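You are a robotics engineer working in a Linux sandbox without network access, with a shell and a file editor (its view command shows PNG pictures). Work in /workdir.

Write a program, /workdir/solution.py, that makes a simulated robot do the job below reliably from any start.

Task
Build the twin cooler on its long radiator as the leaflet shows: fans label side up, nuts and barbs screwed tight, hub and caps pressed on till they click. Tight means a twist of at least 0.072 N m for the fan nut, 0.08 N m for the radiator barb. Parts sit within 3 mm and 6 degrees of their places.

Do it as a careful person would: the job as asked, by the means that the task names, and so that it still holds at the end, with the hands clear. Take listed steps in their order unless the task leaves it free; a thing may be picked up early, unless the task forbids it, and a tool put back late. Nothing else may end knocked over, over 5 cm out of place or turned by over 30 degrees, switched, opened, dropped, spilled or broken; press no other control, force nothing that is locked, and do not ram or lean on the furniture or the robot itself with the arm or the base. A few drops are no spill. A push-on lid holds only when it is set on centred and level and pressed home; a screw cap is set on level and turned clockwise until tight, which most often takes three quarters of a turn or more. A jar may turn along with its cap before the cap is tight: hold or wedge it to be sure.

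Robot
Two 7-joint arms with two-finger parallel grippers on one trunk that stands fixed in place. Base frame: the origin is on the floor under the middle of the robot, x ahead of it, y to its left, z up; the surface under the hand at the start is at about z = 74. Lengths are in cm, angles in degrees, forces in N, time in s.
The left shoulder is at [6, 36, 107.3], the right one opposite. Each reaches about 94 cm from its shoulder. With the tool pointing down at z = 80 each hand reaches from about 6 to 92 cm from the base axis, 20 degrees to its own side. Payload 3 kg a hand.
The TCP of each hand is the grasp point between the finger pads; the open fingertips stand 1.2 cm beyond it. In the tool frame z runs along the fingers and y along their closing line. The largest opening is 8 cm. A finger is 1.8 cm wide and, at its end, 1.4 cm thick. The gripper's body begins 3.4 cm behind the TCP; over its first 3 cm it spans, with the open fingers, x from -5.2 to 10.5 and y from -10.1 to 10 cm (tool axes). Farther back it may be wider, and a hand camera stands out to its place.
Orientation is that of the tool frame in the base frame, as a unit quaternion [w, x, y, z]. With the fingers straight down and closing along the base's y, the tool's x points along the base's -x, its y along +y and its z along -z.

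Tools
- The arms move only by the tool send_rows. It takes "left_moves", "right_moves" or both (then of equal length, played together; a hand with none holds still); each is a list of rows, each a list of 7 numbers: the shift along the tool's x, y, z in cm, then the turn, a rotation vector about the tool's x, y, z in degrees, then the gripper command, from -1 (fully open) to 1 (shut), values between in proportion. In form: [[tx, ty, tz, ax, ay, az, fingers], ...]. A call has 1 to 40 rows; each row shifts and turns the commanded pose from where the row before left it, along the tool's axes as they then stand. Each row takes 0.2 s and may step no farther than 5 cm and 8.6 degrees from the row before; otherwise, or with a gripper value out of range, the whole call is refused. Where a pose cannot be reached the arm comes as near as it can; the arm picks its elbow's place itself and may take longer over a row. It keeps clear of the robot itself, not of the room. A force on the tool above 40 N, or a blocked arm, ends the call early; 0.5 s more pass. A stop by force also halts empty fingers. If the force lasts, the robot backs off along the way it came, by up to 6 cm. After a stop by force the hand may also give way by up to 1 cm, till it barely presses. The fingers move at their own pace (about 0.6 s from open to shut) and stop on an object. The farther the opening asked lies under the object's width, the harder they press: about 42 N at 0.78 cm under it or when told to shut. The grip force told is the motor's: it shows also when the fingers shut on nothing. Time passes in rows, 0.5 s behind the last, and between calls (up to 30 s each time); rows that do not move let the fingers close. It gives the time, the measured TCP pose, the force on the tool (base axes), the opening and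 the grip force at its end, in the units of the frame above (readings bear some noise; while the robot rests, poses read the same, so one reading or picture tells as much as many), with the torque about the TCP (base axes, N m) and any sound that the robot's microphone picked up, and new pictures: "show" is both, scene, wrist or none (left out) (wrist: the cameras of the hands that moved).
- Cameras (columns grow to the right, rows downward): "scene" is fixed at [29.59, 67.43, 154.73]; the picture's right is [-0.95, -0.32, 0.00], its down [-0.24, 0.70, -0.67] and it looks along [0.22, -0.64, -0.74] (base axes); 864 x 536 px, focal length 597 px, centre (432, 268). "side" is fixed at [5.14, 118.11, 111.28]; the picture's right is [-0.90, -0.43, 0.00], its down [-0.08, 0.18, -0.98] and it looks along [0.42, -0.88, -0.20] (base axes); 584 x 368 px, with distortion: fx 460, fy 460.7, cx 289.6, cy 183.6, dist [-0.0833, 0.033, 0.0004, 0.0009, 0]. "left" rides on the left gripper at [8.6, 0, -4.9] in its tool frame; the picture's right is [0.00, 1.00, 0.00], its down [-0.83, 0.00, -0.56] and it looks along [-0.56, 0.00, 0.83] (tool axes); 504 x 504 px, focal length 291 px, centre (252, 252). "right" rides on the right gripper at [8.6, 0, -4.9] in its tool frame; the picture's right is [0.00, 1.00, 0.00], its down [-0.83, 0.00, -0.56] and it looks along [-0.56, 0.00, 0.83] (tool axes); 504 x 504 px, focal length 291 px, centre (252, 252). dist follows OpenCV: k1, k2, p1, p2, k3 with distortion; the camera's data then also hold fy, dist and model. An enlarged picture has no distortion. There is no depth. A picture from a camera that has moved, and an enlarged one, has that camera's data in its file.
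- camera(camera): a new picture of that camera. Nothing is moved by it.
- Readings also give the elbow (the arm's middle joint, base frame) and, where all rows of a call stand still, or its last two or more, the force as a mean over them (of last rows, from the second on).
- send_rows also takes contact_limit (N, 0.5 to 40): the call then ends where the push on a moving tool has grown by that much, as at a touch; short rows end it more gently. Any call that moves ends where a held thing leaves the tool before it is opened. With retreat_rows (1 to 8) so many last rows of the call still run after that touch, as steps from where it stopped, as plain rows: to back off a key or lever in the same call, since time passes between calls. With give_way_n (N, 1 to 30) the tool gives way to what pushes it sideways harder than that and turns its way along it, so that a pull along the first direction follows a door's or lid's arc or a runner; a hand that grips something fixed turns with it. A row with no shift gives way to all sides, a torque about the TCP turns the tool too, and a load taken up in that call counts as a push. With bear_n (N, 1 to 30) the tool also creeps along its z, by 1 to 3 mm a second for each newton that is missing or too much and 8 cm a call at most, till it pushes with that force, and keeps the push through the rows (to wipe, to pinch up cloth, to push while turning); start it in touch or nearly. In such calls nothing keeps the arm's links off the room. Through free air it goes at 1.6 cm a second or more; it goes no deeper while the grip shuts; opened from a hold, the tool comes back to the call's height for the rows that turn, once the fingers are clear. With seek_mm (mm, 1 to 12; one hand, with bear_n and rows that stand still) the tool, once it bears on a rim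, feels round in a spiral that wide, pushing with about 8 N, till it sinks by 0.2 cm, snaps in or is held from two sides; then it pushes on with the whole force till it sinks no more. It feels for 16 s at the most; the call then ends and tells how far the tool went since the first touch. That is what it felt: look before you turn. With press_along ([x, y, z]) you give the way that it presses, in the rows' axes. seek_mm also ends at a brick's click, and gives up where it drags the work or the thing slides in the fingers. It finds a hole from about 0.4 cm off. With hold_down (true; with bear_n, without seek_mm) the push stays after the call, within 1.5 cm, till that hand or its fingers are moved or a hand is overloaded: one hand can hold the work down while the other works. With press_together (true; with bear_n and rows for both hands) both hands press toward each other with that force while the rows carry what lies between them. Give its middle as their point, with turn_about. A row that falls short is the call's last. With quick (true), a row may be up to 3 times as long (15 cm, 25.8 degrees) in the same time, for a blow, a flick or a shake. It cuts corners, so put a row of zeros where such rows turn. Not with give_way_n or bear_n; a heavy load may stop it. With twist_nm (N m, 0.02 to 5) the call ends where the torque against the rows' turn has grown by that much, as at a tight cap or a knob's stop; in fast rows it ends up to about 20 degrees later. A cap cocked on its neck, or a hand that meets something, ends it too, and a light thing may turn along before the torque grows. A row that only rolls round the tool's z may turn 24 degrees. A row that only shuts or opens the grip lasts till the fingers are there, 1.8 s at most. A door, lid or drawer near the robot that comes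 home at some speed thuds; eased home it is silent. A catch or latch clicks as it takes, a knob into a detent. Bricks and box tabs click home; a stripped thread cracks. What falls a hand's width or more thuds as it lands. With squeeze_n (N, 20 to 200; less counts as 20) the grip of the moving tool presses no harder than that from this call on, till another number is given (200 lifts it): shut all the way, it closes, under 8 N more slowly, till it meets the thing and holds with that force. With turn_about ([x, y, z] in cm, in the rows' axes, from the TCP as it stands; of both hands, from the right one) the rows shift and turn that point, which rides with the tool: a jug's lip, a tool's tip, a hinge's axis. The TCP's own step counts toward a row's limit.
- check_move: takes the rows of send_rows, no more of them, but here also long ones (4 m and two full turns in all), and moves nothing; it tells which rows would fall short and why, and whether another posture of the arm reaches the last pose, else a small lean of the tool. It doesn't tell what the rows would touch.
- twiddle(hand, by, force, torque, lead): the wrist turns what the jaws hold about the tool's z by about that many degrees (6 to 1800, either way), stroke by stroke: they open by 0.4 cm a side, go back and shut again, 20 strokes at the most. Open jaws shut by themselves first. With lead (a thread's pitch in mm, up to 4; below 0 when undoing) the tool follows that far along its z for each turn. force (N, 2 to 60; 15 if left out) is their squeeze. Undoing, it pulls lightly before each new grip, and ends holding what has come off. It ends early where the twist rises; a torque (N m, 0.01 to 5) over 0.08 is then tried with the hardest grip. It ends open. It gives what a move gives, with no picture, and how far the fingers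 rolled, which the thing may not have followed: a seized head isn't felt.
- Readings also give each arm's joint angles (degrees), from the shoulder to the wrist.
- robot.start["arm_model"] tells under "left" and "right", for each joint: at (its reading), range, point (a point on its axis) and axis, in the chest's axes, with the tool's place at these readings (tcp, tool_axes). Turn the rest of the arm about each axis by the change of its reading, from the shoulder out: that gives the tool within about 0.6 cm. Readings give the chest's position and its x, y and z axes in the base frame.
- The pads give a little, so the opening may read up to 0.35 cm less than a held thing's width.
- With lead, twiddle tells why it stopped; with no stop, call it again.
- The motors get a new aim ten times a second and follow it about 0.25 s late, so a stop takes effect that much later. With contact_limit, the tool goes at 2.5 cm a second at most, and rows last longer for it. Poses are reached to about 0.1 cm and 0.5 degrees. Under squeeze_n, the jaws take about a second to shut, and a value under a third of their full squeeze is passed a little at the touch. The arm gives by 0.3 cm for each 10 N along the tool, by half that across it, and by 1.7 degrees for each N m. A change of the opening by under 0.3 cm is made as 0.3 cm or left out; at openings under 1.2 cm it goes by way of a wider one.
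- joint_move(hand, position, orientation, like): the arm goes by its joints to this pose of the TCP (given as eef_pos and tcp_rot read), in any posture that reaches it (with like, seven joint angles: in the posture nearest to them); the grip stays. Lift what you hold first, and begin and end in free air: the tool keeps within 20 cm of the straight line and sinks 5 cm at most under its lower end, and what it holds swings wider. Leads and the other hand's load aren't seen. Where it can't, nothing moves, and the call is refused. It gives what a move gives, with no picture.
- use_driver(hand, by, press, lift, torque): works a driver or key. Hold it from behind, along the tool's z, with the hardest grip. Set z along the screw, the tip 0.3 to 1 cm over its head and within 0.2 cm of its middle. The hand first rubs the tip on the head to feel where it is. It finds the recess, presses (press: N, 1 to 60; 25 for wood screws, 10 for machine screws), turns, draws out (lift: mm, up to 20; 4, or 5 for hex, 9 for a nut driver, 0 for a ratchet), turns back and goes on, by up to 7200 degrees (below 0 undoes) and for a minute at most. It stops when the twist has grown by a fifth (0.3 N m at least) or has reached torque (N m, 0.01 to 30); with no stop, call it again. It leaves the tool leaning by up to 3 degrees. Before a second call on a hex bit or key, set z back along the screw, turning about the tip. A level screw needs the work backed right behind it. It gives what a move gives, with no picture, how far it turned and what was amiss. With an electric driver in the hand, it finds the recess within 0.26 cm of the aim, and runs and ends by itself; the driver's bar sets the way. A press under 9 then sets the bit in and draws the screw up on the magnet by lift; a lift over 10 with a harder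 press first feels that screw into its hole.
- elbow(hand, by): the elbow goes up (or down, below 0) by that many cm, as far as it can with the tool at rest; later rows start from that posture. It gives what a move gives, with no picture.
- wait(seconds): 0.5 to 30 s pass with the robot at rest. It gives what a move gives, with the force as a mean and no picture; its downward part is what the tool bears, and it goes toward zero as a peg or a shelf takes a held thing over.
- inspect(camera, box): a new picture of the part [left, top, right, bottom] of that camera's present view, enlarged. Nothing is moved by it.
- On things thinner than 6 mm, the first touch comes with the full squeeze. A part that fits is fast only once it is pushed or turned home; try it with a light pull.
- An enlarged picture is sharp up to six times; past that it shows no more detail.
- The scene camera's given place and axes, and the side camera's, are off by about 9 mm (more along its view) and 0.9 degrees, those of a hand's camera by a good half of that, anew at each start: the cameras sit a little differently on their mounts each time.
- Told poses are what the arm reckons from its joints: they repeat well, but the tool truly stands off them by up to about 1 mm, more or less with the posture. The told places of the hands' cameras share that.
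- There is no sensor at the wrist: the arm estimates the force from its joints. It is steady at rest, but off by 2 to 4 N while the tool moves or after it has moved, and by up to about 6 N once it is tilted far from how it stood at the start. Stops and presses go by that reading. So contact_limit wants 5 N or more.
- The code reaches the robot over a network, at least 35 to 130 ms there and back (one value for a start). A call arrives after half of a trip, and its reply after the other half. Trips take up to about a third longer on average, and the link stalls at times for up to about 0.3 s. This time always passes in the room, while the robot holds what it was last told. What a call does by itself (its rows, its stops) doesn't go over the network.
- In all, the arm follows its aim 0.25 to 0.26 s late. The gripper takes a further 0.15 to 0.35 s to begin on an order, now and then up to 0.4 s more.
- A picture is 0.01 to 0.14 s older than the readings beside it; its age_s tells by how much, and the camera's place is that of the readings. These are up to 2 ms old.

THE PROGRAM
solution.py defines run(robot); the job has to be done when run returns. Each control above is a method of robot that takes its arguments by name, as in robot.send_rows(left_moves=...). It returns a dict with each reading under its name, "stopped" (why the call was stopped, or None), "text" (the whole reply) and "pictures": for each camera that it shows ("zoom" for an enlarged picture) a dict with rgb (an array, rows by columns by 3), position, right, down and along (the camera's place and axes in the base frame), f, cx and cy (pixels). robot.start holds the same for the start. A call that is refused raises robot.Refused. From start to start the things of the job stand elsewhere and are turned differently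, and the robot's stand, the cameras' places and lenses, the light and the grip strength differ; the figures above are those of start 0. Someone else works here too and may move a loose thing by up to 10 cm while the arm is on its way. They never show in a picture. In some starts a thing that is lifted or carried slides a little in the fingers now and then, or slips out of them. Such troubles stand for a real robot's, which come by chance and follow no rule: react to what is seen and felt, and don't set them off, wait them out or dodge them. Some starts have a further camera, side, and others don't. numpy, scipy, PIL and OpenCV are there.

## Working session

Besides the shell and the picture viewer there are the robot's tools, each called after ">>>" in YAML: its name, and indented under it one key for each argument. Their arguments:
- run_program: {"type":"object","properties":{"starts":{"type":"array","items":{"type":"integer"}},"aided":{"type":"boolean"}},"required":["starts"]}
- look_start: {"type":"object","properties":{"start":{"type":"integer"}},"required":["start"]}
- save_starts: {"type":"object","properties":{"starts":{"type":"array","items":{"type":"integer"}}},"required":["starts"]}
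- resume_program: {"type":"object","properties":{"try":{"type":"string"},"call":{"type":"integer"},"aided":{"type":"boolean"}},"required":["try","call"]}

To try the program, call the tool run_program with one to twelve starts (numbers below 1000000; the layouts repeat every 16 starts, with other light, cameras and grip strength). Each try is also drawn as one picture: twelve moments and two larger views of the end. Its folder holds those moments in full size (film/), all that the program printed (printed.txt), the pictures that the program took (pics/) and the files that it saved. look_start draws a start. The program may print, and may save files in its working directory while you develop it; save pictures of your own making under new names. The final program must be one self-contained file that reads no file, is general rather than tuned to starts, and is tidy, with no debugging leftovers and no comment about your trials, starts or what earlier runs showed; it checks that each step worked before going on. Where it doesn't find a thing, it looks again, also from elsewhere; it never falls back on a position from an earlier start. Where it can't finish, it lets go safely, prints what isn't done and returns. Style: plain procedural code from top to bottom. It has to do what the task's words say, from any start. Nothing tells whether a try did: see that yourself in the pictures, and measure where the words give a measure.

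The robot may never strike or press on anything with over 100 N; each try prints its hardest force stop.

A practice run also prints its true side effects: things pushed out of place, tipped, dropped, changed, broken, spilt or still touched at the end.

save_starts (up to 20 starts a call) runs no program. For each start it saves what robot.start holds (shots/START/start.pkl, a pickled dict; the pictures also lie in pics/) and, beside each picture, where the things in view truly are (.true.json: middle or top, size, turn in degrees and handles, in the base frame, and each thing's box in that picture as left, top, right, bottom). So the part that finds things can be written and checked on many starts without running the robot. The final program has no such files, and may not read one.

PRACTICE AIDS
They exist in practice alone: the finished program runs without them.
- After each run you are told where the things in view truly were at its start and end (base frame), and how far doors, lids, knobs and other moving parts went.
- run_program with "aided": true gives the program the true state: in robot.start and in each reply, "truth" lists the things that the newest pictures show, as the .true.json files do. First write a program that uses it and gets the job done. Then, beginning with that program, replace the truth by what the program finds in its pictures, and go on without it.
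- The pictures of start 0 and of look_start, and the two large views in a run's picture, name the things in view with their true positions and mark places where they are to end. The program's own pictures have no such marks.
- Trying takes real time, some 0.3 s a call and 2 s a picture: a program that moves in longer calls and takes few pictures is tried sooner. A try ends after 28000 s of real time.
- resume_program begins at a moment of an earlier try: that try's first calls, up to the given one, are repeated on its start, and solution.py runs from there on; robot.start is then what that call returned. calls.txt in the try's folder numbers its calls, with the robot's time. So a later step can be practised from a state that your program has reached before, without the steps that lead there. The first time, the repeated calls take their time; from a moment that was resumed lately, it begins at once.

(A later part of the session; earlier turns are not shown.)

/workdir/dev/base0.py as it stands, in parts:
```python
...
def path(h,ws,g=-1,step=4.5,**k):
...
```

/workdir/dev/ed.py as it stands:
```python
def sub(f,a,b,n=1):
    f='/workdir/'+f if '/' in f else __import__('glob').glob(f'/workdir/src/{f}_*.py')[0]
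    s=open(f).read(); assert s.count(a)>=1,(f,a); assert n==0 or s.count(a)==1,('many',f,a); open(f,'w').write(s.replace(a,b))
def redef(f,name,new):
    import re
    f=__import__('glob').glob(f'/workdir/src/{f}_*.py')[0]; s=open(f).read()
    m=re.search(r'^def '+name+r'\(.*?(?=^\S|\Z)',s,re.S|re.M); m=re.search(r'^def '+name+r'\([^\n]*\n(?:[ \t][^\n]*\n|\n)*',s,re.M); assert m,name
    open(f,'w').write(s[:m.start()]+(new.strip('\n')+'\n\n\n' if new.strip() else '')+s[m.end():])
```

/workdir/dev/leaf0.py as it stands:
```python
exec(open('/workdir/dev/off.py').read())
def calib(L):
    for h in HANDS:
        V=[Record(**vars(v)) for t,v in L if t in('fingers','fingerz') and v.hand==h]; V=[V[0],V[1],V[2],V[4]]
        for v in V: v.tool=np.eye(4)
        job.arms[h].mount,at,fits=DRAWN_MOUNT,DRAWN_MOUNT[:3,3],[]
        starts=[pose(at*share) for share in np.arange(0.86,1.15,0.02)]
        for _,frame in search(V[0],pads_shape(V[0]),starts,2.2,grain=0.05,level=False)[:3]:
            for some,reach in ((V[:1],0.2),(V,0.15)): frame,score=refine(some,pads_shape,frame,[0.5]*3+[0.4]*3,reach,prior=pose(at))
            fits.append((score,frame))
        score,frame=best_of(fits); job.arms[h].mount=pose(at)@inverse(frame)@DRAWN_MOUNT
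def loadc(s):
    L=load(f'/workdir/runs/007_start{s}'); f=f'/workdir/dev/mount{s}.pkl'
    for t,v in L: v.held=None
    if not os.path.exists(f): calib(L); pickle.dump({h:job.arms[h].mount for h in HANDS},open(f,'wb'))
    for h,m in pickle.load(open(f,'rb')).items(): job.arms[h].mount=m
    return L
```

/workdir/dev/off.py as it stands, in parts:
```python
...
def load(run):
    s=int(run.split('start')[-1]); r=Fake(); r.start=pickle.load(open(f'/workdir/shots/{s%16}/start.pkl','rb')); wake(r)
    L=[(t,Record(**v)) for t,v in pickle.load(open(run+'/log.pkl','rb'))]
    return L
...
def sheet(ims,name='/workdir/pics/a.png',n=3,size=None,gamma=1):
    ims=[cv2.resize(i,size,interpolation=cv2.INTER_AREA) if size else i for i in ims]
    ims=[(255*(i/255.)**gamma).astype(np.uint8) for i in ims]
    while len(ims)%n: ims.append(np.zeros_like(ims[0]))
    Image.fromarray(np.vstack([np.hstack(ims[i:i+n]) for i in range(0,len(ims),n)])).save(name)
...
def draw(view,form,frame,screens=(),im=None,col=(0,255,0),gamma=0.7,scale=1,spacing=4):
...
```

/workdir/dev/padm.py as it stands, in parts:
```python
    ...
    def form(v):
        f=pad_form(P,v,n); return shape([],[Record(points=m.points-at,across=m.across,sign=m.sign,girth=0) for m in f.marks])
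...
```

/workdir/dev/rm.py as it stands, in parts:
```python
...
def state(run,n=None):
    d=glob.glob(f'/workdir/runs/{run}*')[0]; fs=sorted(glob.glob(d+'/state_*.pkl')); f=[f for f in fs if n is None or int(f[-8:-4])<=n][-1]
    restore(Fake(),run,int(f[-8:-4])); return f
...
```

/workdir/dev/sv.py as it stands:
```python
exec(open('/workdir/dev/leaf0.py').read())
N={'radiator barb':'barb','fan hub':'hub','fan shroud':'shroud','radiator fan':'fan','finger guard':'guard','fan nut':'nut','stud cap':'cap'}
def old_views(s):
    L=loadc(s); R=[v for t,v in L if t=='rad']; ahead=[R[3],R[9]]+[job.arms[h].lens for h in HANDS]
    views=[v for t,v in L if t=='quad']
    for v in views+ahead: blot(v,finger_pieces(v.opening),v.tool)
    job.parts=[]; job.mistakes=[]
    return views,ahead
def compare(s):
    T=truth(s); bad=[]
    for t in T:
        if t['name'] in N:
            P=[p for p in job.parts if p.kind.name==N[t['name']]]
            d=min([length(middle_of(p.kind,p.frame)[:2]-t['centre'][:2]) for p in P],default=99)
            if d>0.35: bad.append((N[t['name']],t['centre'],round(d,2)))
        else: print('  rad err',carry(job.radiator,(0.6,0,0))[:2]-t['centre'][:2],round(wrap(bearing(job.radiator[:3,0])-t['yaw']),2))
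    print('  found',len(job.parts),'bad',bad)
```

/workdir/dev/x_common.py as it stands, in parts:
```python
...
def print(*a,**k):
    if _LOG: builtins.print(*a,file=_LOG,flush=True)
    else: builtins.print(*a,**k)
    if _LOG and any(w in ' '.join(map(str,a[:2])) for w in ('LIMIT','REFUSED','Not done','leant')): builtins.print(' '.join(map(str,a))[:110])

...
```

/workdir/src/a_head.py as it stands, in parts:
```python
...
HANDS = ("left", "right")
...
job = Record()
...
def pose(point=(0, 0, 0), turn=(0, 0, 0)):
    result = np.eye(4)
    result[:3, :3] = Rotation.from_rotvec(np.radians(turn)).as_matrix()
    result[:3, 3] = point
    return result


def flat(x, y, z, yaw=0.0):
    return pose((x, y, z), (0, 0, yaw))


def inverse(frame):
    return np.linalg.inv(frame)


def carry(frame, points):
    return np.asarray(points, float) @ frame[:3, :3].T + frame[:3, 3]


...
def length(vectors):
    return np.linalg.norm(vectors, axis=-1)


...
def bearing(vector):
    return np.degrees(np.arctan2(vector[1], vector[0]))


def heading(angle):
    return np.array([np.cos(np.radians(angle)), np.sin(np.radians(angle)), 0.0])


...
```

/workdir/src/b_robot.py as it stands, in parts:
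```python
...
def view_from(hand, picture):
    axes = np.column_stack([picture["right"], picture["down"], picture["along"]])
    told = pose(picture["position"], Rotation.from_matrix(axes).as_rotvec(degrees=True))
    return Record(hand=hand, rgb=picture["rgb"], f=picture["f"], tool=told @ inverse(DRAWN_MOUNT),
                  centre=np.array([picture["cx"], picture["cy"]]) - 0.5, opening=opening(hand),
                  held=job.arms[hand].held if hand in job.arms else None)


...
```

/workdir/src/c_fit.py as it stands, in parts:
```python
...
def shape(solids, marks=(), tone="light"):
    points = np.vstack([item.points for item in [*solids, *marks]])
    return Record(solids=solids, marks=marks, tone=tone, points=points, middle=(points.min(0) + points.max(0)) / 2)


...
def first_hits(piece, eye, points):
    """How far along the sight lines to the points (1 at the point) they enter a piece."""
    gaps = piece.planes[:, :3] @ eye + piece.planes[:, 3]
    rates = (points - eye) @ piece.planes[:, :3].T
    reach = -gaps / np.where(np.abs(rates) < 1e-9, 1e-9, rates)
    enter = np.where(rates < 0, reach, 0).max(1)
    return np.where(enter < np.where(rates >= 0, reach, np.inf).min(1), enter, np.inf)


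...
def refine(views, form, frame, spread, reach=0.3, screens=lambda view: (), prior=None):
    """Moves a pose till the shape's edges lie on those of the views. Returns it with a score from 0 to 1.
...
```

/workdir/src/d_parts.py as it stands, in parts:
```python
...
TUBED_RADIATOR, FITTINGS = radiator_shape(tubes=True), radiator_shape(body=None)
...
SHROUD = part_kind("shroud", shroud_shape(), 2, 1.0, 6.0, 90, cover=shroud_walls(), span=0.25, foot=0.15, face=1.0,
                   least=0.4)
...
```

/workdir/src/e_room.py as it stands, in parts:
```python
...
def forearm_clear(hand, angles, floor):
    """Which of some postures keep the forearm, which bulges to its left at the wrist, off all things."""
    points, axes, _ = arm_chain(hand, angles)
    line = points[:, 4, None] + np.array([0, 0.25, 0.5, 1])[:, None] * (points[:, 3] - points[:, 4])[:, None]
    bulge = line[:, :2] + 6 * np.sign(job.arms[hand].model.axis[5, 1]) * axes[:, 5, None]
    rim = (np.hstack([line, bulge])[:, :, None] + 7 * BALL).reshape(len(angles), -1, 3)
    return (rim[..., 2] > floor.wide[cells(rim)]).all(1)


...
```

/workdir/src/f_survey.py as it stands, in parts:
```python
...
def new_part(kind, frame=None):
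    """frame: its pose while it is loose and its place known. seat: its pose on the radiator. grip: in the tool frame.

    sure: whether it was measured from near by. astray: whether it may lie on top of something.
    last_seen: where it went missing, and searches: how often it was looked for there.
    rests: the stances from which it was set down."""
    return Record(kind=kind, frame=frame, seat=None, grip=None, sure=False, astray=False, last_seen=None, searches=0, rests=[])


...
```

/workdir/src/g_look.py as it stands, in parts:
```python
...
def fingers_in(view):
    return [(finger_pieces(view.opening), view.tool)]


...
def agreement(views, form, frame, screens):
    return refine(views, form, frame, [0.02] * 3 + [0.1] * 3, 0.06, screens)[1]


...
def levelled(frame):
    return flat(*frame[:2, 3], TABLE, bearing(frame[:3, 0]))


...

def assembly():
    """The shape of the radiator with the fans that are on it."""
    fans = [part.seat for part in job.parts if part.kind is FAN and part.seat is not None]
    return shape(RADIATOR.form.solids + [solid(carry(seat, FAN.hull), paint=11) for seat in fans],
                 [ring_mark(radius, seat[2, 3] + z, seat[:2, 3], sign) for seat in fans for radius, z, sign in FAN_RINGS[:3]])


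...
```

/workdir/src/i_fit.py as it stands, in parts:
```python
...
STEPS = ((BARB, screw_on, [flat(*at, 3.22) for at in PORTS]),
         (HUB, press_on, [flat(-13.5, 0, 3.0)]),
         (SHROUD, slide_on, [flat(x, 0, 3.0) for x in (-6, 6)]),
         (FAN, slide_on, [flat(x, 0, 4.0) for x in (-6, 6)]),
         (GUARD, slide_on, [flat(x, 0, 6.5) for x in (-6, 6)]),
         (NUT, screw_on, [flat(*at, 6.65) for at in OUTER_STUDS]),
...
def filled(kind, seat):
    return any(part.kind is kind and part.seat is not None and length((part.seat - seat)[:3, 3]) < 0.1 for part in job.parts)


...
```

```bash
cd /workdir; cat dev/rm.py dev/ed.py dev/L.sh dev/m.py; ls runs | tail -15; ls runs/024_start133 | head -20; ls runs/024_start133/pics | sed -n '600,606p'; sed -n '1,3p;1300,1310p' runs/024_start133/calls.txt | cut -c1-150; df -h . | tail -1
```

```text
exec(open('/workdir/dev/sv.py').read())
def room(s):
    r=Fake(); r.start=pickle.load(open(f'/workdir/shots/{s%16}/start.pkl','rb')); wake(r)
    job.radiator,job.corner,F,P=pickle.load(open(f'/workdir/dev/room{s}.pkl','rb'))
    if s in (11,13) and not os.path.exists(f'/workdir/dev/room{s}.new'): job.radiator=job.radiator@flat(1.2,0,0,180)
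    job.fixtures=[([WALL],F[0]),(LEAFLET.solids,F[1])]+[(STRIPS[int(f[1,3]<job.radiator[1,3])].solids,f) for f in F[2:]]
    job.parts=[new_part(KINDS_[n],f) for n,f in P]
def why(hand,st,width,floor):
    fr=tool_pose(st[None]); aw,_=postures(hand,st[None])
    return 'B%.1f F%.2f A%.1f'%(headroom(floor.wide,fr,BODY_POINTS)[0],headroom(floor.near,fr,spread_fingers(width))[0],aw[0])
def planmap(floor,marks=(),box=(25,100,-70,55),k=1):
    i0,j0=cells(np.array([box[0],box[2]],float)); i1,j1=cells(np.array([box[1],box[3]],float))
    h=floor.bare[i0:i1,j0:j1]-TABLE; im=np.dstack([255-np.clip(70*np.sqrt(h)+40*(h>0.01),0,255)]*3).astype(np.uint8)
    im=cv2.resize(im,None,fx=k,fy=k,interpolation=cv2.INTER_NEAREST)
    for p in marks: cv2.circle(im,(int((p[1]-box[2])/CELL*k),int((p[0]-box[0])/CELL*k)),12,(255,0,0),1)
    return im[::-1,::-1].copy()
def state(run,n=None):
    d=glob.glob(f'/workdir/runs/{run}*')[0]; fs=sorted(glob.glob(d+'/state_*.pkl')); f=[f for f in fs if n is None or int(f[-8:-4])<=n][-1]
    restore(Fake(),run,int(f[-8:-4])); return f
def survey_of(f):
    s=int(f.split('start')[-1].split('/')[0]); r=Fake(); r.start=pickle.load(open(f'/workdir/shots/{s%16}/start.pkl','rb')); wake(r)
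    V,A,M=pickle.load(open(f,'rb')); un=lambda V:[Record(**{**v,'rgb':cv2.imdecode(v['rgb'],1),'held':None}) for v in V]; V,A=un(V),un(A)
    for h in M: job.arms[h].mount=M[h]
    for v in V+A: blot(v,finger_pieces(v.opening),v.tool)
    return V,A
def save_room(s): pickle.dump((job.radiator,job.corner,[f for _,f in job.fixtures],[(p.kind.name,p.frame) for p in job.parts]),open(f'/workdir/dev/room{s}.pkl','wb')); open(f'/workdir/dev/room{s}.new','w')
def near_of(f):
    part,point,V,J=_U(open(f,'rb')).load(); vars(job).update(J)
    V=[Record(**{**v,'rgb':cv2.imdecode(v['rgb'],1),'held':None}) for v in V]
    for v in V: blot(v,finger_pieces(v.opening),v.tool)
    T=[np.array(t[0]) for t in getattr(job,'truth',[])]
    known=[middle_of(p.kind,place_of(p)) for p in job.parts if p is not part and place_of(p) is not None]
    T=[t for t in T if all(length(t-k)>1 for k in known)]
    return part,point,V,(min(T,key=lambda t:length(t-point)) if T else None)
import re
def studies(run,name):
    """yields (n, views, logged frame origin, lean) of the studies of a kind"""
    d=glob.glob(f'/workdir/runs/{run}*')[0]; L=open(d+'/log.txt').read().split('\n'); seen=set()
    zp=sorted(int(os.path.basename(f).split('_')[0]) for f in glob.glob(d+'/pics/*_zoom.json'))
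    zs=[int(l.split()[0]) for l in open(d+'/calls.txt') if 'inspect' in l]; zp=dict(zip(zs,zp))
    for i,l in enumerate(L):
        m=re.match(r'\[(\d+)\] study '+name+r' (\S+) (?:[\d.]+ )?\[(.*)\] (\S+)',l)
        if not m or m[1] in seen: continue
        seen.add(m[1]); n=int(m[1]); pl=[x for x in L[i:i+4] if ' plan ' in x]
        if not pl: continue
        hand=pl[0].split('] ')[2].split()[0]
        later=sorted(int(f[-8:-4]) for f in glob.glob(d+'/state_*.pkl')); c=[k for k in later if 0<k<=n] or later[1:2]
        if not c: continue
        state(run,c[-1]); job.reading={h+'_width':8 for h in HANDS}; job.parts=[]
        for a in job.arms.values(): a.held=None
        yield n,[view_from(hand,pic(run,zp[z])) for z in [z for z in zs if z<=n][-2:]],np.array(m[3].split(),float),float(m[4])
def sub(f,a,b,n=1):
    f='/workdir/'+f if '/' in f else __import__('glob').glob(f'/workdir/src/{f}_*.py')[0]
    s=open(f).read(); assert s.count(a)>=1,(f,a); assert n==0 or s.count(a)==1,('many',f,a); open(f,'w').write(s.replace(a,b))
def redef(f,name,new):
    import re
    f=__import__('glob').glob(f'/workdir/src/{f}_*.py')[0]; s=open(f).read()
    m=re.search(r'^def '+name+r'\(.*?(?=^\S|\Z)',s,re.S|re.M); m=re.search(r'^def '+name+r'\([^\n]*\n(?:[ \t][^\n]*\n|\n)*',s,re.M); assert m,name
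    open(f,'w').write(s[:m.start()]+(new.strip('\n')+'\n\n\n' if new.strip() else '')+s[m.end():])
#!/bin/bash
# L.sh run from to [regex]
awk -v a=$2 -v b=$3 '{n=substr($1,2)+0} n>=a&&n<=b' /workdir/runs/$1*/log.txt | grep -E "${4:-.}" | grep -vE "checkpoint${5:+|$5}" | sed -E 's/np\.(float|int)64//g; s/ +/ /g; s/\[ /[/g; s/the twist at the wrist rose to the torque asked for/TQ/; s/([0-9]\.[0-9][0-9])[0-9]+/\1/g' | cut -c1-${W:-150}
"""montage of trace pictures: m.py run n1 n2 ... (call numbers or globs)"""
import sys,glob,cv2,numpy as np
run=glob.glob('/workdir/runs/'+sys.argv[1]+'*')[0] if not sys.argv[1].startswith('/') else sys.argv[1]
fs=[f for a in sys.argv[2:] for f in sorted(glob.glob(run+('/v%04d_*.jpg'%int(a) if a.isdigit() else '/'+a)))]
n=min(len(fs),3 if len(fs)<=6 and len(fs)!=4 else 4); S=420 if n<=3 else 340
ims=[cv2.resize(cv2.imread(f),(S,S),interpolation=cv2.INTER_AREA) for f in fs]
while len(ims)%n: ims.append(np.zeros_like(ims[0]))
cv2.imwrite('/workdir/pics/a.png',np.vstack([np.hstack(ims[i:i+n]) for i in range(0,len(ims),n)])); print(len(fs))
023_start121
023_start122
024_start128
024_start129
024_start130
024_start131
024_start132
024_start133
024_start135
024_start137
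024_start138
024_start139
024_start140
024_start141
025_start139
calls.txt
film
film.png
log.txt
near_1382.pkl
pics
printed.txt
solution.py
state_0000.pkl
state_0164.pkl
state_0277.pkl
state_0344.pkl
state_0388.pkl
state_0393.pkl
state_0438.pkl
state_0481.pkl
state_0524.pkl
state_0602.pkl
state_0676.pkl
state_0745.pkl
1718_zoom.png
1720_zoom.json
1720_zoom.png
1721_right.json
1721_right.png
1722_zoom.json
1722_zoom.png
1 2.1 s joint_move
2 3.8 s joint_move
3 3.9 s inspect
1300 2596.4 s joint_move
1301 2597.7 s joint_move
1302 2598.8 s send_rows
1303 2598.9 s inspect
1304 2602.1 s send_rows
1305 2603.8 s joint_move
1306 2607.1 s send_rows
1307 2607.2 s inspect
1308 2608.7 s send_rows
1309 2609.9 s send_rows
1310 2611.1 s send_rows
/dev/vda        252G  7.7G   74G  10% /
```

```bash
cd /workdir; cat dev/sv.py; grep -n "def pic" -A12 dev/*.py | head -40; W=170 dev/L.sh 024_start133 1150 1700 "radiator|set on|sought|pressed|SETBACK|refind|TRUE" | head -70
```

```text
exec(open('/workdir/dev/leaf0.py').read())
N={'radiator barb':'barb','fan hub':'hub','fan shroud':'shroud','radiator fan':'fan','finger guard':'guard','fan nut':'nut','stud cap':'cap'}
def old_views(s):
    L=loadc(s); R=[v for t,v in L if t=='rad']; ahead=[R[3],R[9]]+[job.arms[h].lens for h in HANDS]
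    views=[v for t,v in L if t=='quad']
    for v in views+ahead: blot(v,finger_pieces(v.opening),v.tool)
    job.parts=[]; job.mistakes=[]
    return views,ahead
def compare(s):
    T=truth(s); bad=[]
    for t in T:
        if t['name'] in N:
            P=[p for p in job.parts if p.kind.name==N[t['name']]]
            d=min([length(middle_of(p.kind,p.frame)[:2]-t['centre'][:2]) for p in P],default=99)
            if d>0.35: bad.append((N[t['name']],t['centre'],round(d,2)))
        else: print('  rad err',carry(job.radiator,(0.6,0,0))[:2]-t['centre'][:2],round(wrap(bearing(job.radiator[:3,0])-t['yaw']),2))
    print('  found',len(job.parts),'bad',bad)
dev/off.py:46:def pic(run,n):
dev/off.py-47-    f=glob.glob(f'/workdir/runs/{run}*/pics/{n:03d}_*.json')[0]; j=json.load(open(f)); j['rgb']=np.array(Image.open(f[:-4]+'png').convert('RGB')); return j
[1167] radiator 5 0.68 [0.00 0.15 0.00 -0.15 0.02 -0.27] 73.92
[1173] radiator 4 0.73 [-0.00 -0. 0.00 0.00 0.00 -0.03] 73.93
[1175] set on cap 0.08 True [-1.5, 0.3, 1.5]
[1230] radiator 2 0.75 [0.07 0.04 0.09 0.18 0.05 0.31] 74.02
[1234] radiator 2 0.79 [-0.00 -0.01 -0.01 0.01 0.00 0.10] 74.01
[1236] set on cap 0.42 False [-1.7, 1.6, 1.4]
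[1238] pressed True -0.02 [-1.5, 0.0, 3.7]
[1372] SETBACK the cap slipped out
[1373] TRUE [('diator', [57.9, -14.6, 77.7], -92.0), ('ud cap', [60.7, -40.1, 74.7], 117.0), ('ud cap', [63.2, -13.4, 81.5], 145.0)]
[1406] radiator 2 0.33 [-0.19 -0.21 -0.17 -0.43 0.00 -0.20] 73.84
[1410] radiator 2 0.33 [-0.26 -0.05 -0.06 0.04 0.00 -0.07] 73.77
[1412] set on cap 1.19 False [-0.8, -0.9, 1.4]
[1418] radiator 4 0.35 [-0.26 -0.07 0.28 0.29 -0.01 2.12] 74.05
[1420] set on cap 1.46 False [0.3, -0.7, 1.8]
[1426] radiator 4 0.33 [-0.04 0.13 -0.04 -0.00 0.00 -2.10] 74.01
[1428] set on cap 1.47 False [0.0, 0.6, 1.3]
[1432] radiator 2 0.33 [0.13 0.05 -0.09 -0.00 0.00 0.02 ] 73.92
[1434] set on cap 1.56 False [-1.9, 0.2, 1.9]
[1434] SETBACK the cap did not go on
[1435] TRUE [('diator', [57.9, -14.6, 77.7], -92.0), ('ud cap', [63.0, -14.2, 83.0], -63.0), ('ud cap', [63.2, -13.4, 81.5], 145.0), ('ud cap', [52.7, -13.0, 81.5], -74.0
[1468] radiator 2 0.33 [-0.25 -0.12 0.10 0.11 -0.01 -0.23] 74.02
[1475] radiator 5 0.25 [-0.21 0.03 -0.02 0.02 0.10 -3.35] 74.00
[1477] set on cap 1.49 False [-0.4, -0.7, 0.8]
[1481] radiator 2 0.30 [-0.22 0.03 -0.04 -0.01 -0.09 -0.77] 73.96
[1483] set on cap 1.49 False [-0.1, -0.5, 1.0]
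[1490] radiator 5 0.22 [0.11 0.16 0.03 -0.04 0.01 -2.65] 73.99
[1490] SETBACK the radiator is not where it was
[1491] TRUE [('diator', [57.9, -14.6, 77.7], -92.0), ('ud cap', [62.9, -14.0, 83.2], 173.0), ('ud cap', [63.2, -13.4, 81.5], 145.0), ('ud cap', [52.7, -13.0, 81.5], -74.0
[1528] radiator 5 0.56 [0.29 0.01 0.13 -0.19 -0.05 2.19] 74.09
[1532] radiator 2 0.4 [-0.00 -0.04 -0.01 0.34 0.06 2.10] 74.08
[1534] set on cap 1.41 False [1.3, 1.1, -0.3]
[1538] radiator 2 0.40 [-0.20 -0.06 -0.14 -0.17 0.00 0.03] 73.93
[1540] set on cap 1.55 False [-0.2, 1.5, 2.1]
[1544] radiator 2 0.41 [-0.01 0.01 0.00 0.09 0.00 -0.02] 73.94
[1546] set on cap 1.58 False [-0.2, 2.1, 0.3]
[1550] radiator 2 0.45 [-0.05 -0.05 -0.03 -0.18 0.00 0.03] 73.90
[1552] set on cap 1.61 False [-0.9, 1.5, 0.2]
[1552] SETBACK the cap did not go on
[1553] TRUE [('diator', [57.9, -14.6, 77.7], -92.0), ('ud cap', [62.9, -13.6, 83.0], 59.0), ('ud cap', [63.2, -13.4, 81.5], 144.0), ('ud cap', [52.7, -13.0, 81.5], -74.0)
[1586] radiator 2 0.41 [-0.26 -0.03 0.09 0.15 -0.01 -0.25] 73.99
[1590] radiator 2 0.45 [0.04 0.03 0.13 0.20 -0.01 -0.04] 74.13
[1592] set on cap 1.34 False [-1.0, -0.9, 2.7]
[1596] radiator 2 0.44 [-0.08 -0.01 -0.06 -0.09 0.01 0.00] 74.06
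[1598] set on cap 1.43 False [-1.9, 0.5, 1.6]
[1602] radiator 2 0.45 [0.05 -0.00 0.04 0.00 -0.00 0.01] 74.11
[1604] set on cap 1.38 False [-0.3, 0.3, 1.0]
[1608] radiator 2 0.39 [0.21 0.08 0.06 0.25 -0.00 -0.03] 74.17
[1610] set on cap 1.28 False [-1.2, 1.1, 1.6]
[1610] SETBACK the cap did not go on
[1611] TRUE [('diator', [57.9, -14.6, 77.7], -92.0), ('ud cap', [62.8, -13.6, 83.0], 17.0), ('ud cap', [63.2, -13.4, 81.5], 145.0), ('ud cap', [52.7, -13.0, 81.5], -74.0)
[1647] radiator 4 0.39 [0.12 -0.05 -0.22 -0.47 0.00 -0.03 ] 73.94
[1651] radiator 2 0.42 [-0.10 0.01 0.02 0.07 0.00 -0.21] 73.97
[1653] set on cap 1.50 False [-2.3, 1.1, 1.3]
[1657] radiator 2 0.34 [0.03 -0.03 0.02 0.02 -0.00 0.64] 74.00
[1659] set on cap 1.48 False [-1.0, -0.1, 0.2]
[1663] radiator 2 0.39 [-0.13 -0.04 0.01 -0.03 -0.00 0.58] 74.01
[1665] set on cap 1.47 False [-1.1, 0.4, 0.4]
[1669] radiator 2 0.33 [0.10 0.04 -0.09 -0.08 0.00 -0.23 ] 73.91
[1671] set on cap 1.58 False [-1.8, 1.4, 2.6]
[1671] SETBACK the cap did not go on
[1672] TRUE [('diator', [57.9, -14.6, 77.7], -92.0), ('ud cap', [62.9, -13.6, 83.0], -71.0), ('ud cap', [63.2, -13.4, 81.5], 145.0), ('ud cap', [52.7, -13.0, 81.5], -74.0
```

```bash
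cd /workdir; cp -r src src_run024; cat > /tmp/p1.py <<'EOF'
exec(open('/workdir/dev/ed.py').read())
sub('c','''    reach = -gaps / np.where(np.abs(rates) < 1e-9, 1e-9, rates)
    enter = np.where(rates < 0, reach, 0).max(1)
    return np.where(enter < np.where(rates >= 0, reach, np.inf).min(1), enter, np.inf)''',
'''    rates[np.abs(rates) < 1e-9] = 1e-9
    reach = -gaps / rates
    enter = np.where(rates < 0, reach, 0).max(1)
    return np.where(enter < np.where(rates > 0, reach, np.inf).min(1), enter, np.inf)''')
sub('e','''    """Which of some postures keep the forearm, which bulges to its left at the wrist, off all things."""''','''    """Which of some postures keep the forearm, which bulges inward at the wrist, off all things."""''')
EOF
python3 /tmp/p1.py; sed -n 1,46p dev/off.py; head -5 dev/leaf0.py; python3 - <<'EOF'
import pickle
s=pickle.load(open('/workdir/shots/0/start.pkl','rb'))
for h in ('left','right'): print(h,s['arm_model'][h]['axis'], s['arm_model'][h]['at'])
EOF
grep -c . runs/024_start133/calls.txt; cut -d' ' -f4 runs/024_start133/calls.txt | sort | uniq -c; ls runs/024_start133/pics | sed -E 's/^[0-9]+_//' | sort | uniq -c; W=220 dev/L.sh 024_start130 0 3000 "HARD"
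```

```text
"""offline helpers"""
import sys, glob, pickle, json, numpy as np, cv2, time
from PIL import Image
np.set_printoptions(precision=2, suppress=True, linewidth=170)
exec(''.join(open(f).read() for f in sorted(glob.glob('/workdir/src/*.py'))))
class Fake: pass
def load(run):
    s=int(run.split('start')[-1]); r=Fake(); r.start=pickle.load(open(f'/workdir/shots/{s%16}/start.pkl','rb')); wake(r)
    L=[(t,Record(**v)) for t,v in pickle.load(open(run+'/log.pkl','rb'))]
    return L
def truth(s):
    T={}
    for c in ('scene','left','right','side'):
        for t in json.load(open(f'/workdir/shots/{s%16}/pics/000_{c}.true.json'))['things']: T[(t['name'],*t['centre'])]=t
    return list(T.values())
def sheet(ims,name='/workdir/pics/a.png',n=3,size=None,gamma=1):
    ims=[cv2.resize(i,size,interpolation=cv2.INTER_AREA) if size else i for i in ims]
    ims=[(255*(i/255.)**gamma).astype(np.uint8) for i in ims]
    while len(ims)%n: ims.append(np.zeros_like(ims[0]))
    Image.fromarray(np.vstack([np.hstack(ims[i:i+n]) for i in range(0,len(ims),n)])).save(name)
def load_old(run):
    s=int(run.split('start')[-1]); r=Fake(); r.start=pickle.load(open(f'/workdir/shots/{s%16}/start.pkl','rb')); wake(r)
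    out=[]
    for e in pickle.load(open(run+'/log.pkl','rb')):
        v=view_from(e['h'],e['pic']); v.opening=e['width']; out.append((e['tag'],v))
    return out
def draw(view,form,frame,screens=(),im=None,col=(0,255,0),gamma=0.7,scale=1,spacing=4):
    if im is None:
        im=(255*(view.rgb/255.)**gamma).astype(np.uint8)
        if scale!=1: im=cv2.resize(im,None,fx=scale,fy=scale,interpolation=cv2.INTER_CUBIC)
    e=outline(view,form(view) if callable(form) else form,frame,screens,spacing=spacing)
    for p,n,s in zip(e.pixels,e.normals,e.signs):
        q=(p+0.5)*scale-0.5
        cv2.circle(im,tuple(np.round(q*16).astype(int).tolist()),12,col if s==0 else ((255,0,0) if s>0 else (0,160,255)),-1,cv2.LINE_AA,4)
    return im
def rect(view,frame,xs,ys,z,res=40,gamma=0.6,grid=1):
    X,Y=np.meshgrid(np.arange(xs[0],xs[1],1/res)+.5/res,np.arange(ys[1],ys[0],-1/res)-.5/res)
    px,_=project(view,carry(frame,np.dstack([X,Y,np.full_like(X,z)])))
    im=cv2.remap(view.rgb,px.astype(np.float32),None,cv2.INTER_CUBIC); im=(255*(im/255.)**gamma).astype(np.uint8)
    if grid:
        for x in np.arange(np.ceil(xs[0]/grid)*grid,xs[1],grid):
            for y in np.arange(np.ceil(ys[0]/grid)*grid,ys[1],grid):
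                cv2.drawMarker(im,(int((x-xs[0])*res),int((ys[1]-y)*res)),(0,255,0) if abs(x*y)>1e-6 else (255,0,255),cv2.MARKER_CROSS,5,1)
    return im
exec(open('/workdir/dev/x_common.py').read())
def pic(run,n):
exec(open('/workdir/dev/off.py').read())
def calib(L):
    for h in HANDS:
        V=[Record(**vars(v)) for t,v in L if t in('fingers','fingerz') and v.hand==h]; V=[V[0],V[1],V[2],V[4]]
        for v in V: v.tool=np.eye(4)
left [[0.0, 0.0, -1.0], [0.4863, 0.8738, 0.0], [0.0498, -0.0277, -0.9984], [0.5765, 0.8171, 0.0061], [-0.6775, 0.4738, 0.5626], [0.5731, 0.8195, 0.0], [0.0001, -0.0001, 1.0]] [29.1, -3.26, 6.11, 127.48, 0.42, 55.77, 35.02]
right [[0.0, 0.0, 1.0], [-0.0125, 0.9999, 0.0], [-0.4833, -0.006, 0.8754], [-0.0655, 0.9974, -0.0293], [0.8329, 0.0385, -0.5521], [-0.0457, 0.999, 0.0006], [-0.0001, 0.0006, -1.0]] [0.71, -28.9, 3.47, 152.39, 2.05, 56.49, 2.59]
1739
    156 camera
    483 inspect
    265 joint_move
    749 send_rows
     86 twiddle
     33 left.json
     33 left.png
    117 right.json
    117 right.png
      9 scene.json
      9 scene.png
      1 side.json
      1 side.png
    483 zoom.json
    483 zoom.png
[1116] HARD send_rows the left forearm leant on something, up to 23 N L [49.1 72.8 -1.6 54.6 -45.8 23.3 -112.7] R [-2.6 -64.1 0.1 160.1 0.1 83.9 -2.6]
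[1118] HARD send_rows the left forearm leant on something, up to 45 N L [48.9 73.3 -1.4 53.7 -45.6 23.3 -112.9] R [-2.6 -64.1 0. 160.1 0.1 83.9 -2.6]
[1119] HARD send_rows the left forearm leant on something, up to 6 N L [48.9 73.4 -1.2 53.5 -45.5 23.8 -113.4] R [-2.6 -64.1 0.1 160.1 0.1 84. -2.6]
```

```bash
cd /workdir; cat > /tmp/p2.py <<'EOF'
exec(open('/workdir/dev/ed.py').read())
sub('e','6 * np.sign(job.arms[hand].model.axis[5, 1]) * axes[:, 5, None]','(-6 if hand == "left" else 6) * axes[:, 5, None]')
redef('g','assembly','''
def assembly(but=None, fine=False):
    """The shape of the radiator with all that is on it. fine: with the edges of its studs and small parts only."""
    base = FITTINGS if fine else TUBED_RADIATOR
    solids, marks = list(base.solids), list(base.marks)
    for number, part in enumerate(job.parts, 1):
        if part.seat is not None and part is not but:
            kind, turn = part.kind, part.seat[:3, :3]
            shown = part.fast and kind is not SHROUD and not (fine and kind.period == 90)
            solids += [Record(points=carry(part.seat, piece.points), planes=piece.planes @ inverse(part.seat),
                              sign=piece.sign * (kind.form.tone == "light") if shown else None, paint=20 * number + piece.paint)
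                       for piece in kind.cover]
            marks += [Record(points=carry(part.seat, mark.points), across=mark.across @ turn.T, sign=mark.sign, girth=mark.girth)
                      for mark in kind.form.marks if shown]
    return shape(solids, marks)
''')
sub('f','''    return Record(kind=kind, frame=frame, seat=None, grip=None, sure=False, astray=False, last_seen=None, searches=0, rests=[])''',
'''    return Record(kind=kind, frame=frame, seat=None, grip=None, fast=False, sure=False, astray=False, last_seen=None,
                  searches=0, rests=[])''')
EOF
python3 /tmp/p2.py
cat > dev/mr.py <<'EOF'
exec(open('/workdir/dev/rm.py').read())
def picmap(d):
    zs=[int(l.split()[0]) for l in open(d+'/calls.txt') if 'inspect' in l]; cs=[int(l.split()[0]) for l in open(d+'/calls.txt') if 'camera' in l]
    fz=sorted(glob.glob(d+'/pics/*_zoom.json'),key=lambda f:int(os.path.basename(f).split('_')[0]))
    fc=sorted([f for f in glob.glob(d+'/pics/*.json') if 'zoom' not in f and not os.path.basename(f).startswith('000') and 'true' not in f],key=lambda f:int(os.path.basename(f).split('_')[0]))
    return {**dict(zip(zs,fz)),**dict(zip(cs,fc))}
def loadpic(f):
    j=json.load(open(f)); j['rgb']=np.array(Image.open(f[:-4]+'png').convert('RGB')); return j
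def rad_cases(run):
    """yields n, old score, views, kind, seat; job restored to the state before the step; job.next_radiator is the pose at the next checkpoint"""
    d=glob.glob(f'/workdir/runs/{run}*')[0]; L=open(d+'/log.txt').read().split('\n'); M=picmap(d)
    st=sorted(int(f[-8:-4]) for f in glob.glob(d+'/state_*.pkl'))
    for i,l in enumerate(L):
        m=re.match(r'\[(\d+)\] radiator (\d) (\S+) ',l)
        if not m: continue
        n,k=int(m[1]),int(m[2]); nxt=[s for s in st if s>=n]; prv=[s for s in st if 0<s<n]
        if not prv: continue
        after=None
        if nxt: state(run,nxt[0]); after=job.radiator
        state(run,prv[-1])
        for p in job.parts: p.fast=p.seat is not None
        kind,seat=next((kd,s) for kd,_,seats in STEPS for s in seats if not filled(kd,s))
        hand=os.path.basename(M[n-k+1]).split('_')[1][:-5]
        fitted=' fitted ' in L[i+1]
        job.reading={h+'_width':8 for h in HANDS}; job.reading[hand+'_width']=kind.span+fitted
        for a in job.arms.values(): a.held=None
        job.parts=[p for p in job.parts if p.seat is not None]
        g=[x for x in L[:i] if ' grip ' in x]
        V=[view_from(hand,loadpic(M[c])) for c in range(n-k+1,n+1)]
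        part=new_part(kind); job.parts.append(part)
        if fitted: part.frame=job.radiator@seat
        else:
            base=after if after is not None else job.radiator
            T=V[0].tool; part.grip=inverse(T)@flat(*(T[:2,3] if kind is not SHROUD else (base@seat)[:2,3]),T[2,3]-1.2-kind.foot,bearing(base[:3,0]))
            for v in V: v.held=part
        yield n,float(m[3]),V,kind,seat,after,fitted
EOF
cat > /tmp/t1.py <<'EOF'
exec(open('/workdir/dev/mr.py').read())
ims=[]
for n,old,V,kind,seat,after,fitted in rad_cases('024_start133'):
    if n in (1234,1406,1418):
        scr=lambda v:fingers_in(v)+[(p.kind.cover,v.tool@p.grip if p is v.held else p.frame) for p in job.parts if p.seat is None]
        t=time.time(); A=assembly(); F=assembly(fine=True)
        fr,sc=refine(V,A,job.radiator,[0.15,0.15,0.03,0.05,0.05,0.5],0.4,scr); print(n,old,sc,six(inverse(job.radiator)@fr),time.time()-t)
        ims+=[draw(V[0],A,fr,scr(V[0])),draw(V[1],F,fr,scr(V[1]))]
sheet(ims[0::2]+ims[1::2],size=(440,440))
EOF
python3 /tmp/t1.py
```

```text
Traceback (most recent call last):
  File "/tmp/t1.py", line 3, in <module>
    for n,old,V,kind,seat,after,fitted in rad_cases('024_start133'):
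                                          ~~~~~~~~~^^^^^^^^^^^^^^^^
  File "<string>", line 29, in rad_cases
KeyError: 420
```

View /workdir/pics/a.png

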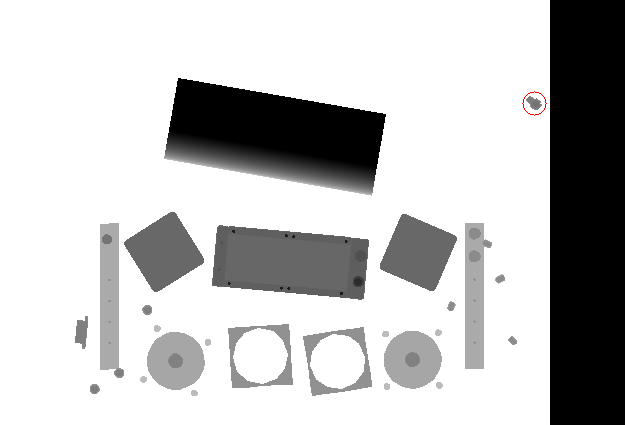

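```bash
cd /workdir; python3 - <<'EOF'
exec(open('/workdir/dev/ed.py').read())
sub('dev/mr.py',"        hand=os.path.basename(M[n-k+1])","        n0=n; n-=sum('REFUSED' in x for x in L[:i])\n        hand=os.path.basename(M[n-k+1])")
sub('dev/mr.py',"yield n,float","yield n0,float")
EOF
python3 /tmp/t1.py
```

```text
1234 0.797 0.4536695245667754 [-0.01   0.012 -0.006  0.067 -0.006  0.191] 0.7010135650634766
1406 0.33 0.4032386127191037 [-0.074  0.024 -0.073  0.063 -0.067 -0.771] 0.6458125114440918
1418 0.35 0.4728176619017788 [-0.057 -0.01  -0.06  -0.176 -0.013 -0.321] 1.6914973258972168
```

View /workdir/pics/a.png

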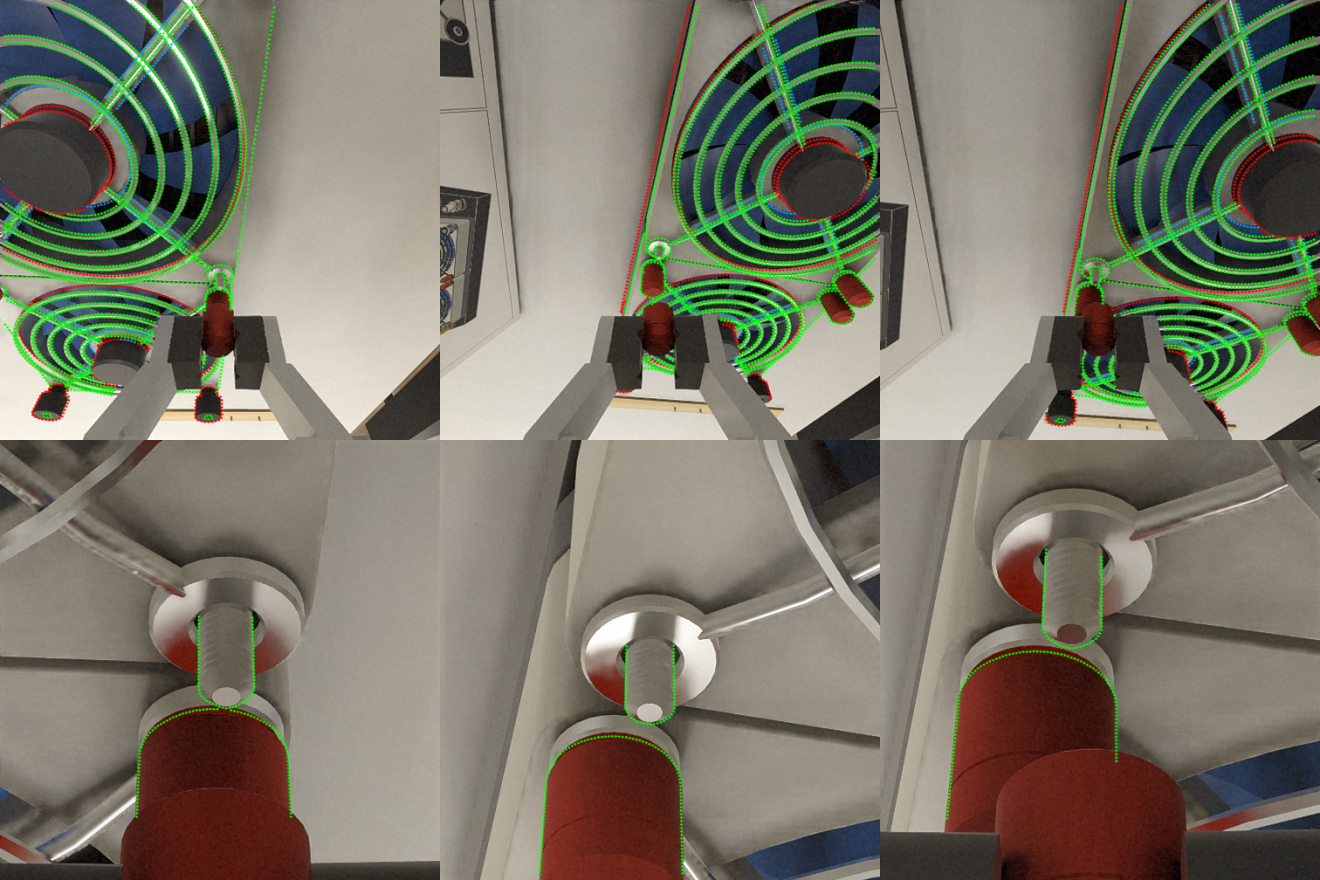

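```bash
cd /workdir; cat > /tmp/t2.py <<'EOF'
exec(open('/workdir/dev/mr.py').read())
def scr(v): return fingers_in(v)+[(p.kind.cover,v.tool@p.grip if p is v.held else p.frame) for p in job.parts if p.seat is None]
def meas(V,A,F,prior):
    fr,_=refine(V[:1],A,levelled(prior),[0.15,0.15,0.03,0.05,0.05,0.5],0.4,scr)
    fr,sc=refine(V,A,fr,[0.2,0.2,0.03,0.05,0.05,0.5],0.2,scr,levelled(fr))
    f2,s2=refine(V[1:],F,fr,[0.03,0.03,0.02,0.02,0.02,0.1],0.08,scr)
    return fr,f2,sc,s2,agreement(V[:1],A,fr,scr)
rng=np.random.default_rng(0); out=[]
for run in sys.argv[1:]:
  for i,(n,old,V,kind,seat,after,fitted) in enumerate(rad_cases(run)):
    if after is None or i%3 or (run[-3:]=='133' and n>1300): continue
    A=assembly(); F=assembly(fine=True); at=lambda f:(f@seat)[:3,3]
    fr,f2,sc,s2,sw=meas(V,A,F,job.radiator)
    row=[]
    for d in (0.5,1.5):
        g=meas(V,A,F,pose(d*heading(rng.uniform(0,360)))@job.radiator@flat(0,0,0,rng.normal()*d))
        row.append('%.2f(%.2f %.2f %.2f)'%(length((at(g[1])-at(f2))[:2]),*g[2:]))
    print(run[-3:],n,kind.name,len(V),'old %.2f new %.2f %.2f %.2f'%(old,sc,s2,sw),'d %.2f %.2f'%(length((at(fr)-at(f2))[:2]),length((at(f2)-at(after))[:2])),*row,flush=True)
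EOF
export OMP_NUM_THREADS=1 OPENBLAS_NUM_THREADS=1; (python3 /tmp/t2.py 024_start133 024_start140 > /tmp/o1.txt 2>&1 &  python3 /tmp/t2.py 024_start132 024_start129 > /tmp/o2.txt 2>&1; wait); cat /tmp/o1.txt /tmp/o2.txt
```

```text
133 245 barb 5 old 0.56 new 0.62 0.54 0.72 d 0.03 0.04 0.28(0.49 0.31 0.61) 1.94(0.29 0.15 0.36)
133 340 hub 4 old 0.52 new 0.67 0.48 0.86 d 0.02 0.02 0.36(0.46 0.36 0.78) 1.64(0.45 0.20 0.65)
133 387 shroud 3 old 0.55 new 0.63 0.56 0.87 d 0.00 0.00 0.81(0.36 0.15 0.76) 1.52(0.37 0.23 0.72)
133 437 shroud 3 old 0.53 new 0.58 0.50 0.81 d 0.02 0.03 0.68(0.42 0.38 0.73) 1.55(0.36 0.18 0.71)
133 480 fan 3 old 0.60 new 0.68 0.62 0.83 d 0.00 0.00 0.35(0.42 0.40 0.56) 1.62(0.15 0.16 0.13)
133 523 fan 3 old 0.60 new 0.62 0.63 0.61 d 0.00 0.00 0.13(0.26 0.29 0.25) 1.36(0.17 0.23 0.15)
133 601 guard 3 old 0.78 new 0.49 0.78 0.52 d 0.01 0.00 0.00(0.49 0.78 0.52) 1.81(0.10 0.13 0.16)
133 675 guard 3 old 0.74 new 0.46 0.62 0.44 d 0.02 0.01 0.35(0.21 0.16 0.22) 1.79(0.07 0.02 0.15)
133 795 nut 2 old 0.70 new 0.50 0.75 0.49 d 0.09 0.02 0.00(0.50 0.75 0.49) 1.67(0.13 0.02 0.19)
133 897 nut 5 old 0.66 new 0.43 0.57 0.44 d 0.01 0.02 0.00(0.43 0.57 0.44) 1.94(0.17 0.17 0.18)
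133 1095 cap 5 old 0.66 new 0.45 0.65 0.53 d 0.06 0.02 0.00(0.45 0.65 0.53) 1.68(0.16 0.11 0.19)
133 1173 cap 4 old 0.73 new 0.43 0.68 0.48 d 0.02 0.01 0.58(0.22 0.28 0.26) 1.83(0.17 0.33 0.20)
140 278 barb 5 old 0.55 new 0.61 0.51 0.75 d 0.02 0.03 0.91(0.28 0.10 0.45) 1.37(0.37 0.16 0.54)
140 374 hub 4 old 0.48 new 0.65 0.46 0.84 d 0.03 0.03 0.00(0.65 0.46 0.84) 1.44(0.36 0.22 0.61)
140 475 shroud 3 old 0.57 new 0.69 0.53 0.82 d 0.04 0.05 0.00(0.69 0.54 0.82) 1.72(0.52 0.32 0.65)
140 546 shroud 5 old 0.57 new 0.53 0.53 0.83 d 0.03 0.03 0.86(0.18 0.15 0.32) 1.26(0.30 0.24 0.61)
140 575 shroud 3 old 0.54 new 0.51 0.49 0.62 d 0.05 0.03 0.08(0.39 0.48 0.36) 1.19(0.17 0.19 0.21)
140 621 fan 3 old 0.66 new 0.72 0.69 0.81 d 0.00 0.00 0.54(0.32 0.17 0.67) 1.64(0.29 0.18 0.43)
140 668 fan 3 old 0.74 new 0.61 0.72 0.63 d 0.01 0.00 0.47(0.14 0.11 0.23) 1.65(0.05 0.00 0.10)
140 716 guard 3 old 0.77 new 0.57 0.66 0.57 d 0.03 0.08 0.00(0.57 0.65 0.57) 1.17(0.08 0.07 0.11)
140 791 guard 3 old 0.79 new 0.51 0.80 0.43 d 0.00 0.00 0.39(0.29 0.30 0.26) 1.60(0.16 0.14 0.19)
140 890 nut 4 old 0.71 new 0.52 0.62 0.51 d 0.03 0.03 0.20(0.34 0.54 0.41) 1.61(0.21 0.23 0.19)
140 971 nut 5 old 0.62 new 0.46 0.58 0.48 d 0.01 0.01 0.00(0.46 0.58 0.48) 1.84(0.15 0.14 0.16)
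140 1160 cap 5 old 0.36 new 0.35 0.58 0.49 d 0.06 0.27 0.00(0.35 0.58 0.49) 1.33(0.11 0.11 0.19)
140 1236 cap 4 old 0.76 new 0.45 0.71 0.49 d 0.07 0.02 0.75(0.18 0.14 0.24) 1.24(0.16 0.15 0.22)
132 256 barb 5 old 0.57 new 0.60 0.53 0.71 d 0.03 0.07 0.31(0.47 0.28 0.60) 1.42(0.14 0.12 0.14)
132 351 hub 4 old 0.49 new 0.68 0.48 0.84 d 0.03 0.42 0.37(0.50 0.30 0.76) 2.12(0.43 0.22 0.63)
132 400 shroud 3 old 0.54 new 0.70 0.51 0.86 d 0.01 0.01 0.00(0.70 0.51 0.86) 1.77(0.45 0.16 0.72)
132 441 shroud 3 old 0.46 new 0.57 0.48 0.81 d 0.00 0.02 0.00(0.57 0.48 0.81) 1.42(0.36 0.17 0.73)
132 517 fan 3 old 0.66 new 0.64 0.69 0.57 d 0.00 0.00 0.48(0.28 0.24 0.45) 1.83(0.20 0.00 0.20)
132 567 fan 3 old 0.61 new 0.62 0.63 0.62 d 0.00 0.00 0.05(0.30 0.38 0.34) 1.55(0.20 0.32 0.14)
132 617 guard 3 old 0.70 new 0.49 0.76 0.53 d 0.02 0.00 0.00(0.49 0.76 0.53) 1.41(0.09 0.01 0.14)
132 666 guard 3 old 0.78 new 0.43 0.59 0.44 d 0.03 0.07 0.07(0.36 0.53 0.40) 1.47(0.08 0.01 0.15)
132 773 nut 5 old 0.49 new 0.53 0.73 0.46 d 0.01 0.02 0.00(0.53 0.73 0.46) 1.85(0.11 0.12 0.17)
132 857 nut 5 old 0.58 new 0.41 0.50 0.44 d 0.01 0.01 0.00(0.41 0.50 0.44) 1.93(0.14 0.25 0.20)
132 1059 cap 5 old 0.63 new 0.36 0.66 0.46 d 0.02 0.04 0.72(0.14 0.16 0.20) 1.72(0.10 0.07 0.18)
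132 1155 cap 3 old 0.69 new 0.39 0.73 0.47 d 0.09 0.03 0.41(0.24 0.45 0.29) 1.58(0.16 0.45 0.17)
129 258 barb 5 old 0.57 new 0.62 0.53 0.69 d 0.02 0.05 0.90(0.33 0.18 0.45) 1.43(0.22 0.18 0.29)
129 353 hub 4 old 0.51 new 0.69 0.50 0.83 d 0.02 0.02 0.36(0.48 0.29 0.75) 1.50(0.36 0.17 0.64)
129 398 shroud 3 old 0.55 new 0.62 0.52 0.84 d 0.04 0.05 0.61(0.34 0.30 0.64) 1.47(0.58 0.37 0.78)
129 533 shroud 3 old 0.49 new 0.56 0.49 0.80 d 0.02 0.04 0.00(0.55 0.49 0.80) 1.45(0.23 0.12 0.56)
129 583 fan 3 old 0.63 new 0.69 0.62 0.83 d 0.00 0.00 0.49(0.33 0.14 0.73) 1.61(0.23 0.06 0.62)
129 632 fan 3 old 0.62 new 0.62 0.65 0.61 d 0.00 0.01 0.09(0.25 0.29 0.22) 1.35(0.11 0.13 0.12)
129 681 guard 3 old 0.75 new 0.46 0.65 0.52 d 0.05 0.10 0.00(0.46 0.65 0.52) 1.39(0.12 0.11 0.14)
129 757 guard 3 old 0.79 new 0.47 0.74 0.44 d 0.00 0.03 0.32(0.18 0.23 0.23) 1.72(0.07 0.08 0.14)
129 857 nut 5 old 0.60 new 0.47 0.66 0.55 d 0.01 0.03 0.00(0.47 0.66 0.55) 1.02(0.18 0.23 0.22)
129 934 nut 5 old 0.68 new 0.48 0.56 0.50 d 0.01 0.01 0.44(0.23 0.25 0.28) 1.63(0.14 0.14 0.15)
129 1150 cap 5 old 0.74 new 0.40 0.74 0.51 d 0.04 0.01 0.00(0.40 0.74 0.51) 1.41(0.14 0.14 0.22)
129 1252 cap 4 old 0.73 new 0.40 0.71 0.49 d 0.01 0.00 0.00(0.40 0.71 0.49) 1.10(0.09 0.05 0.19)
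```

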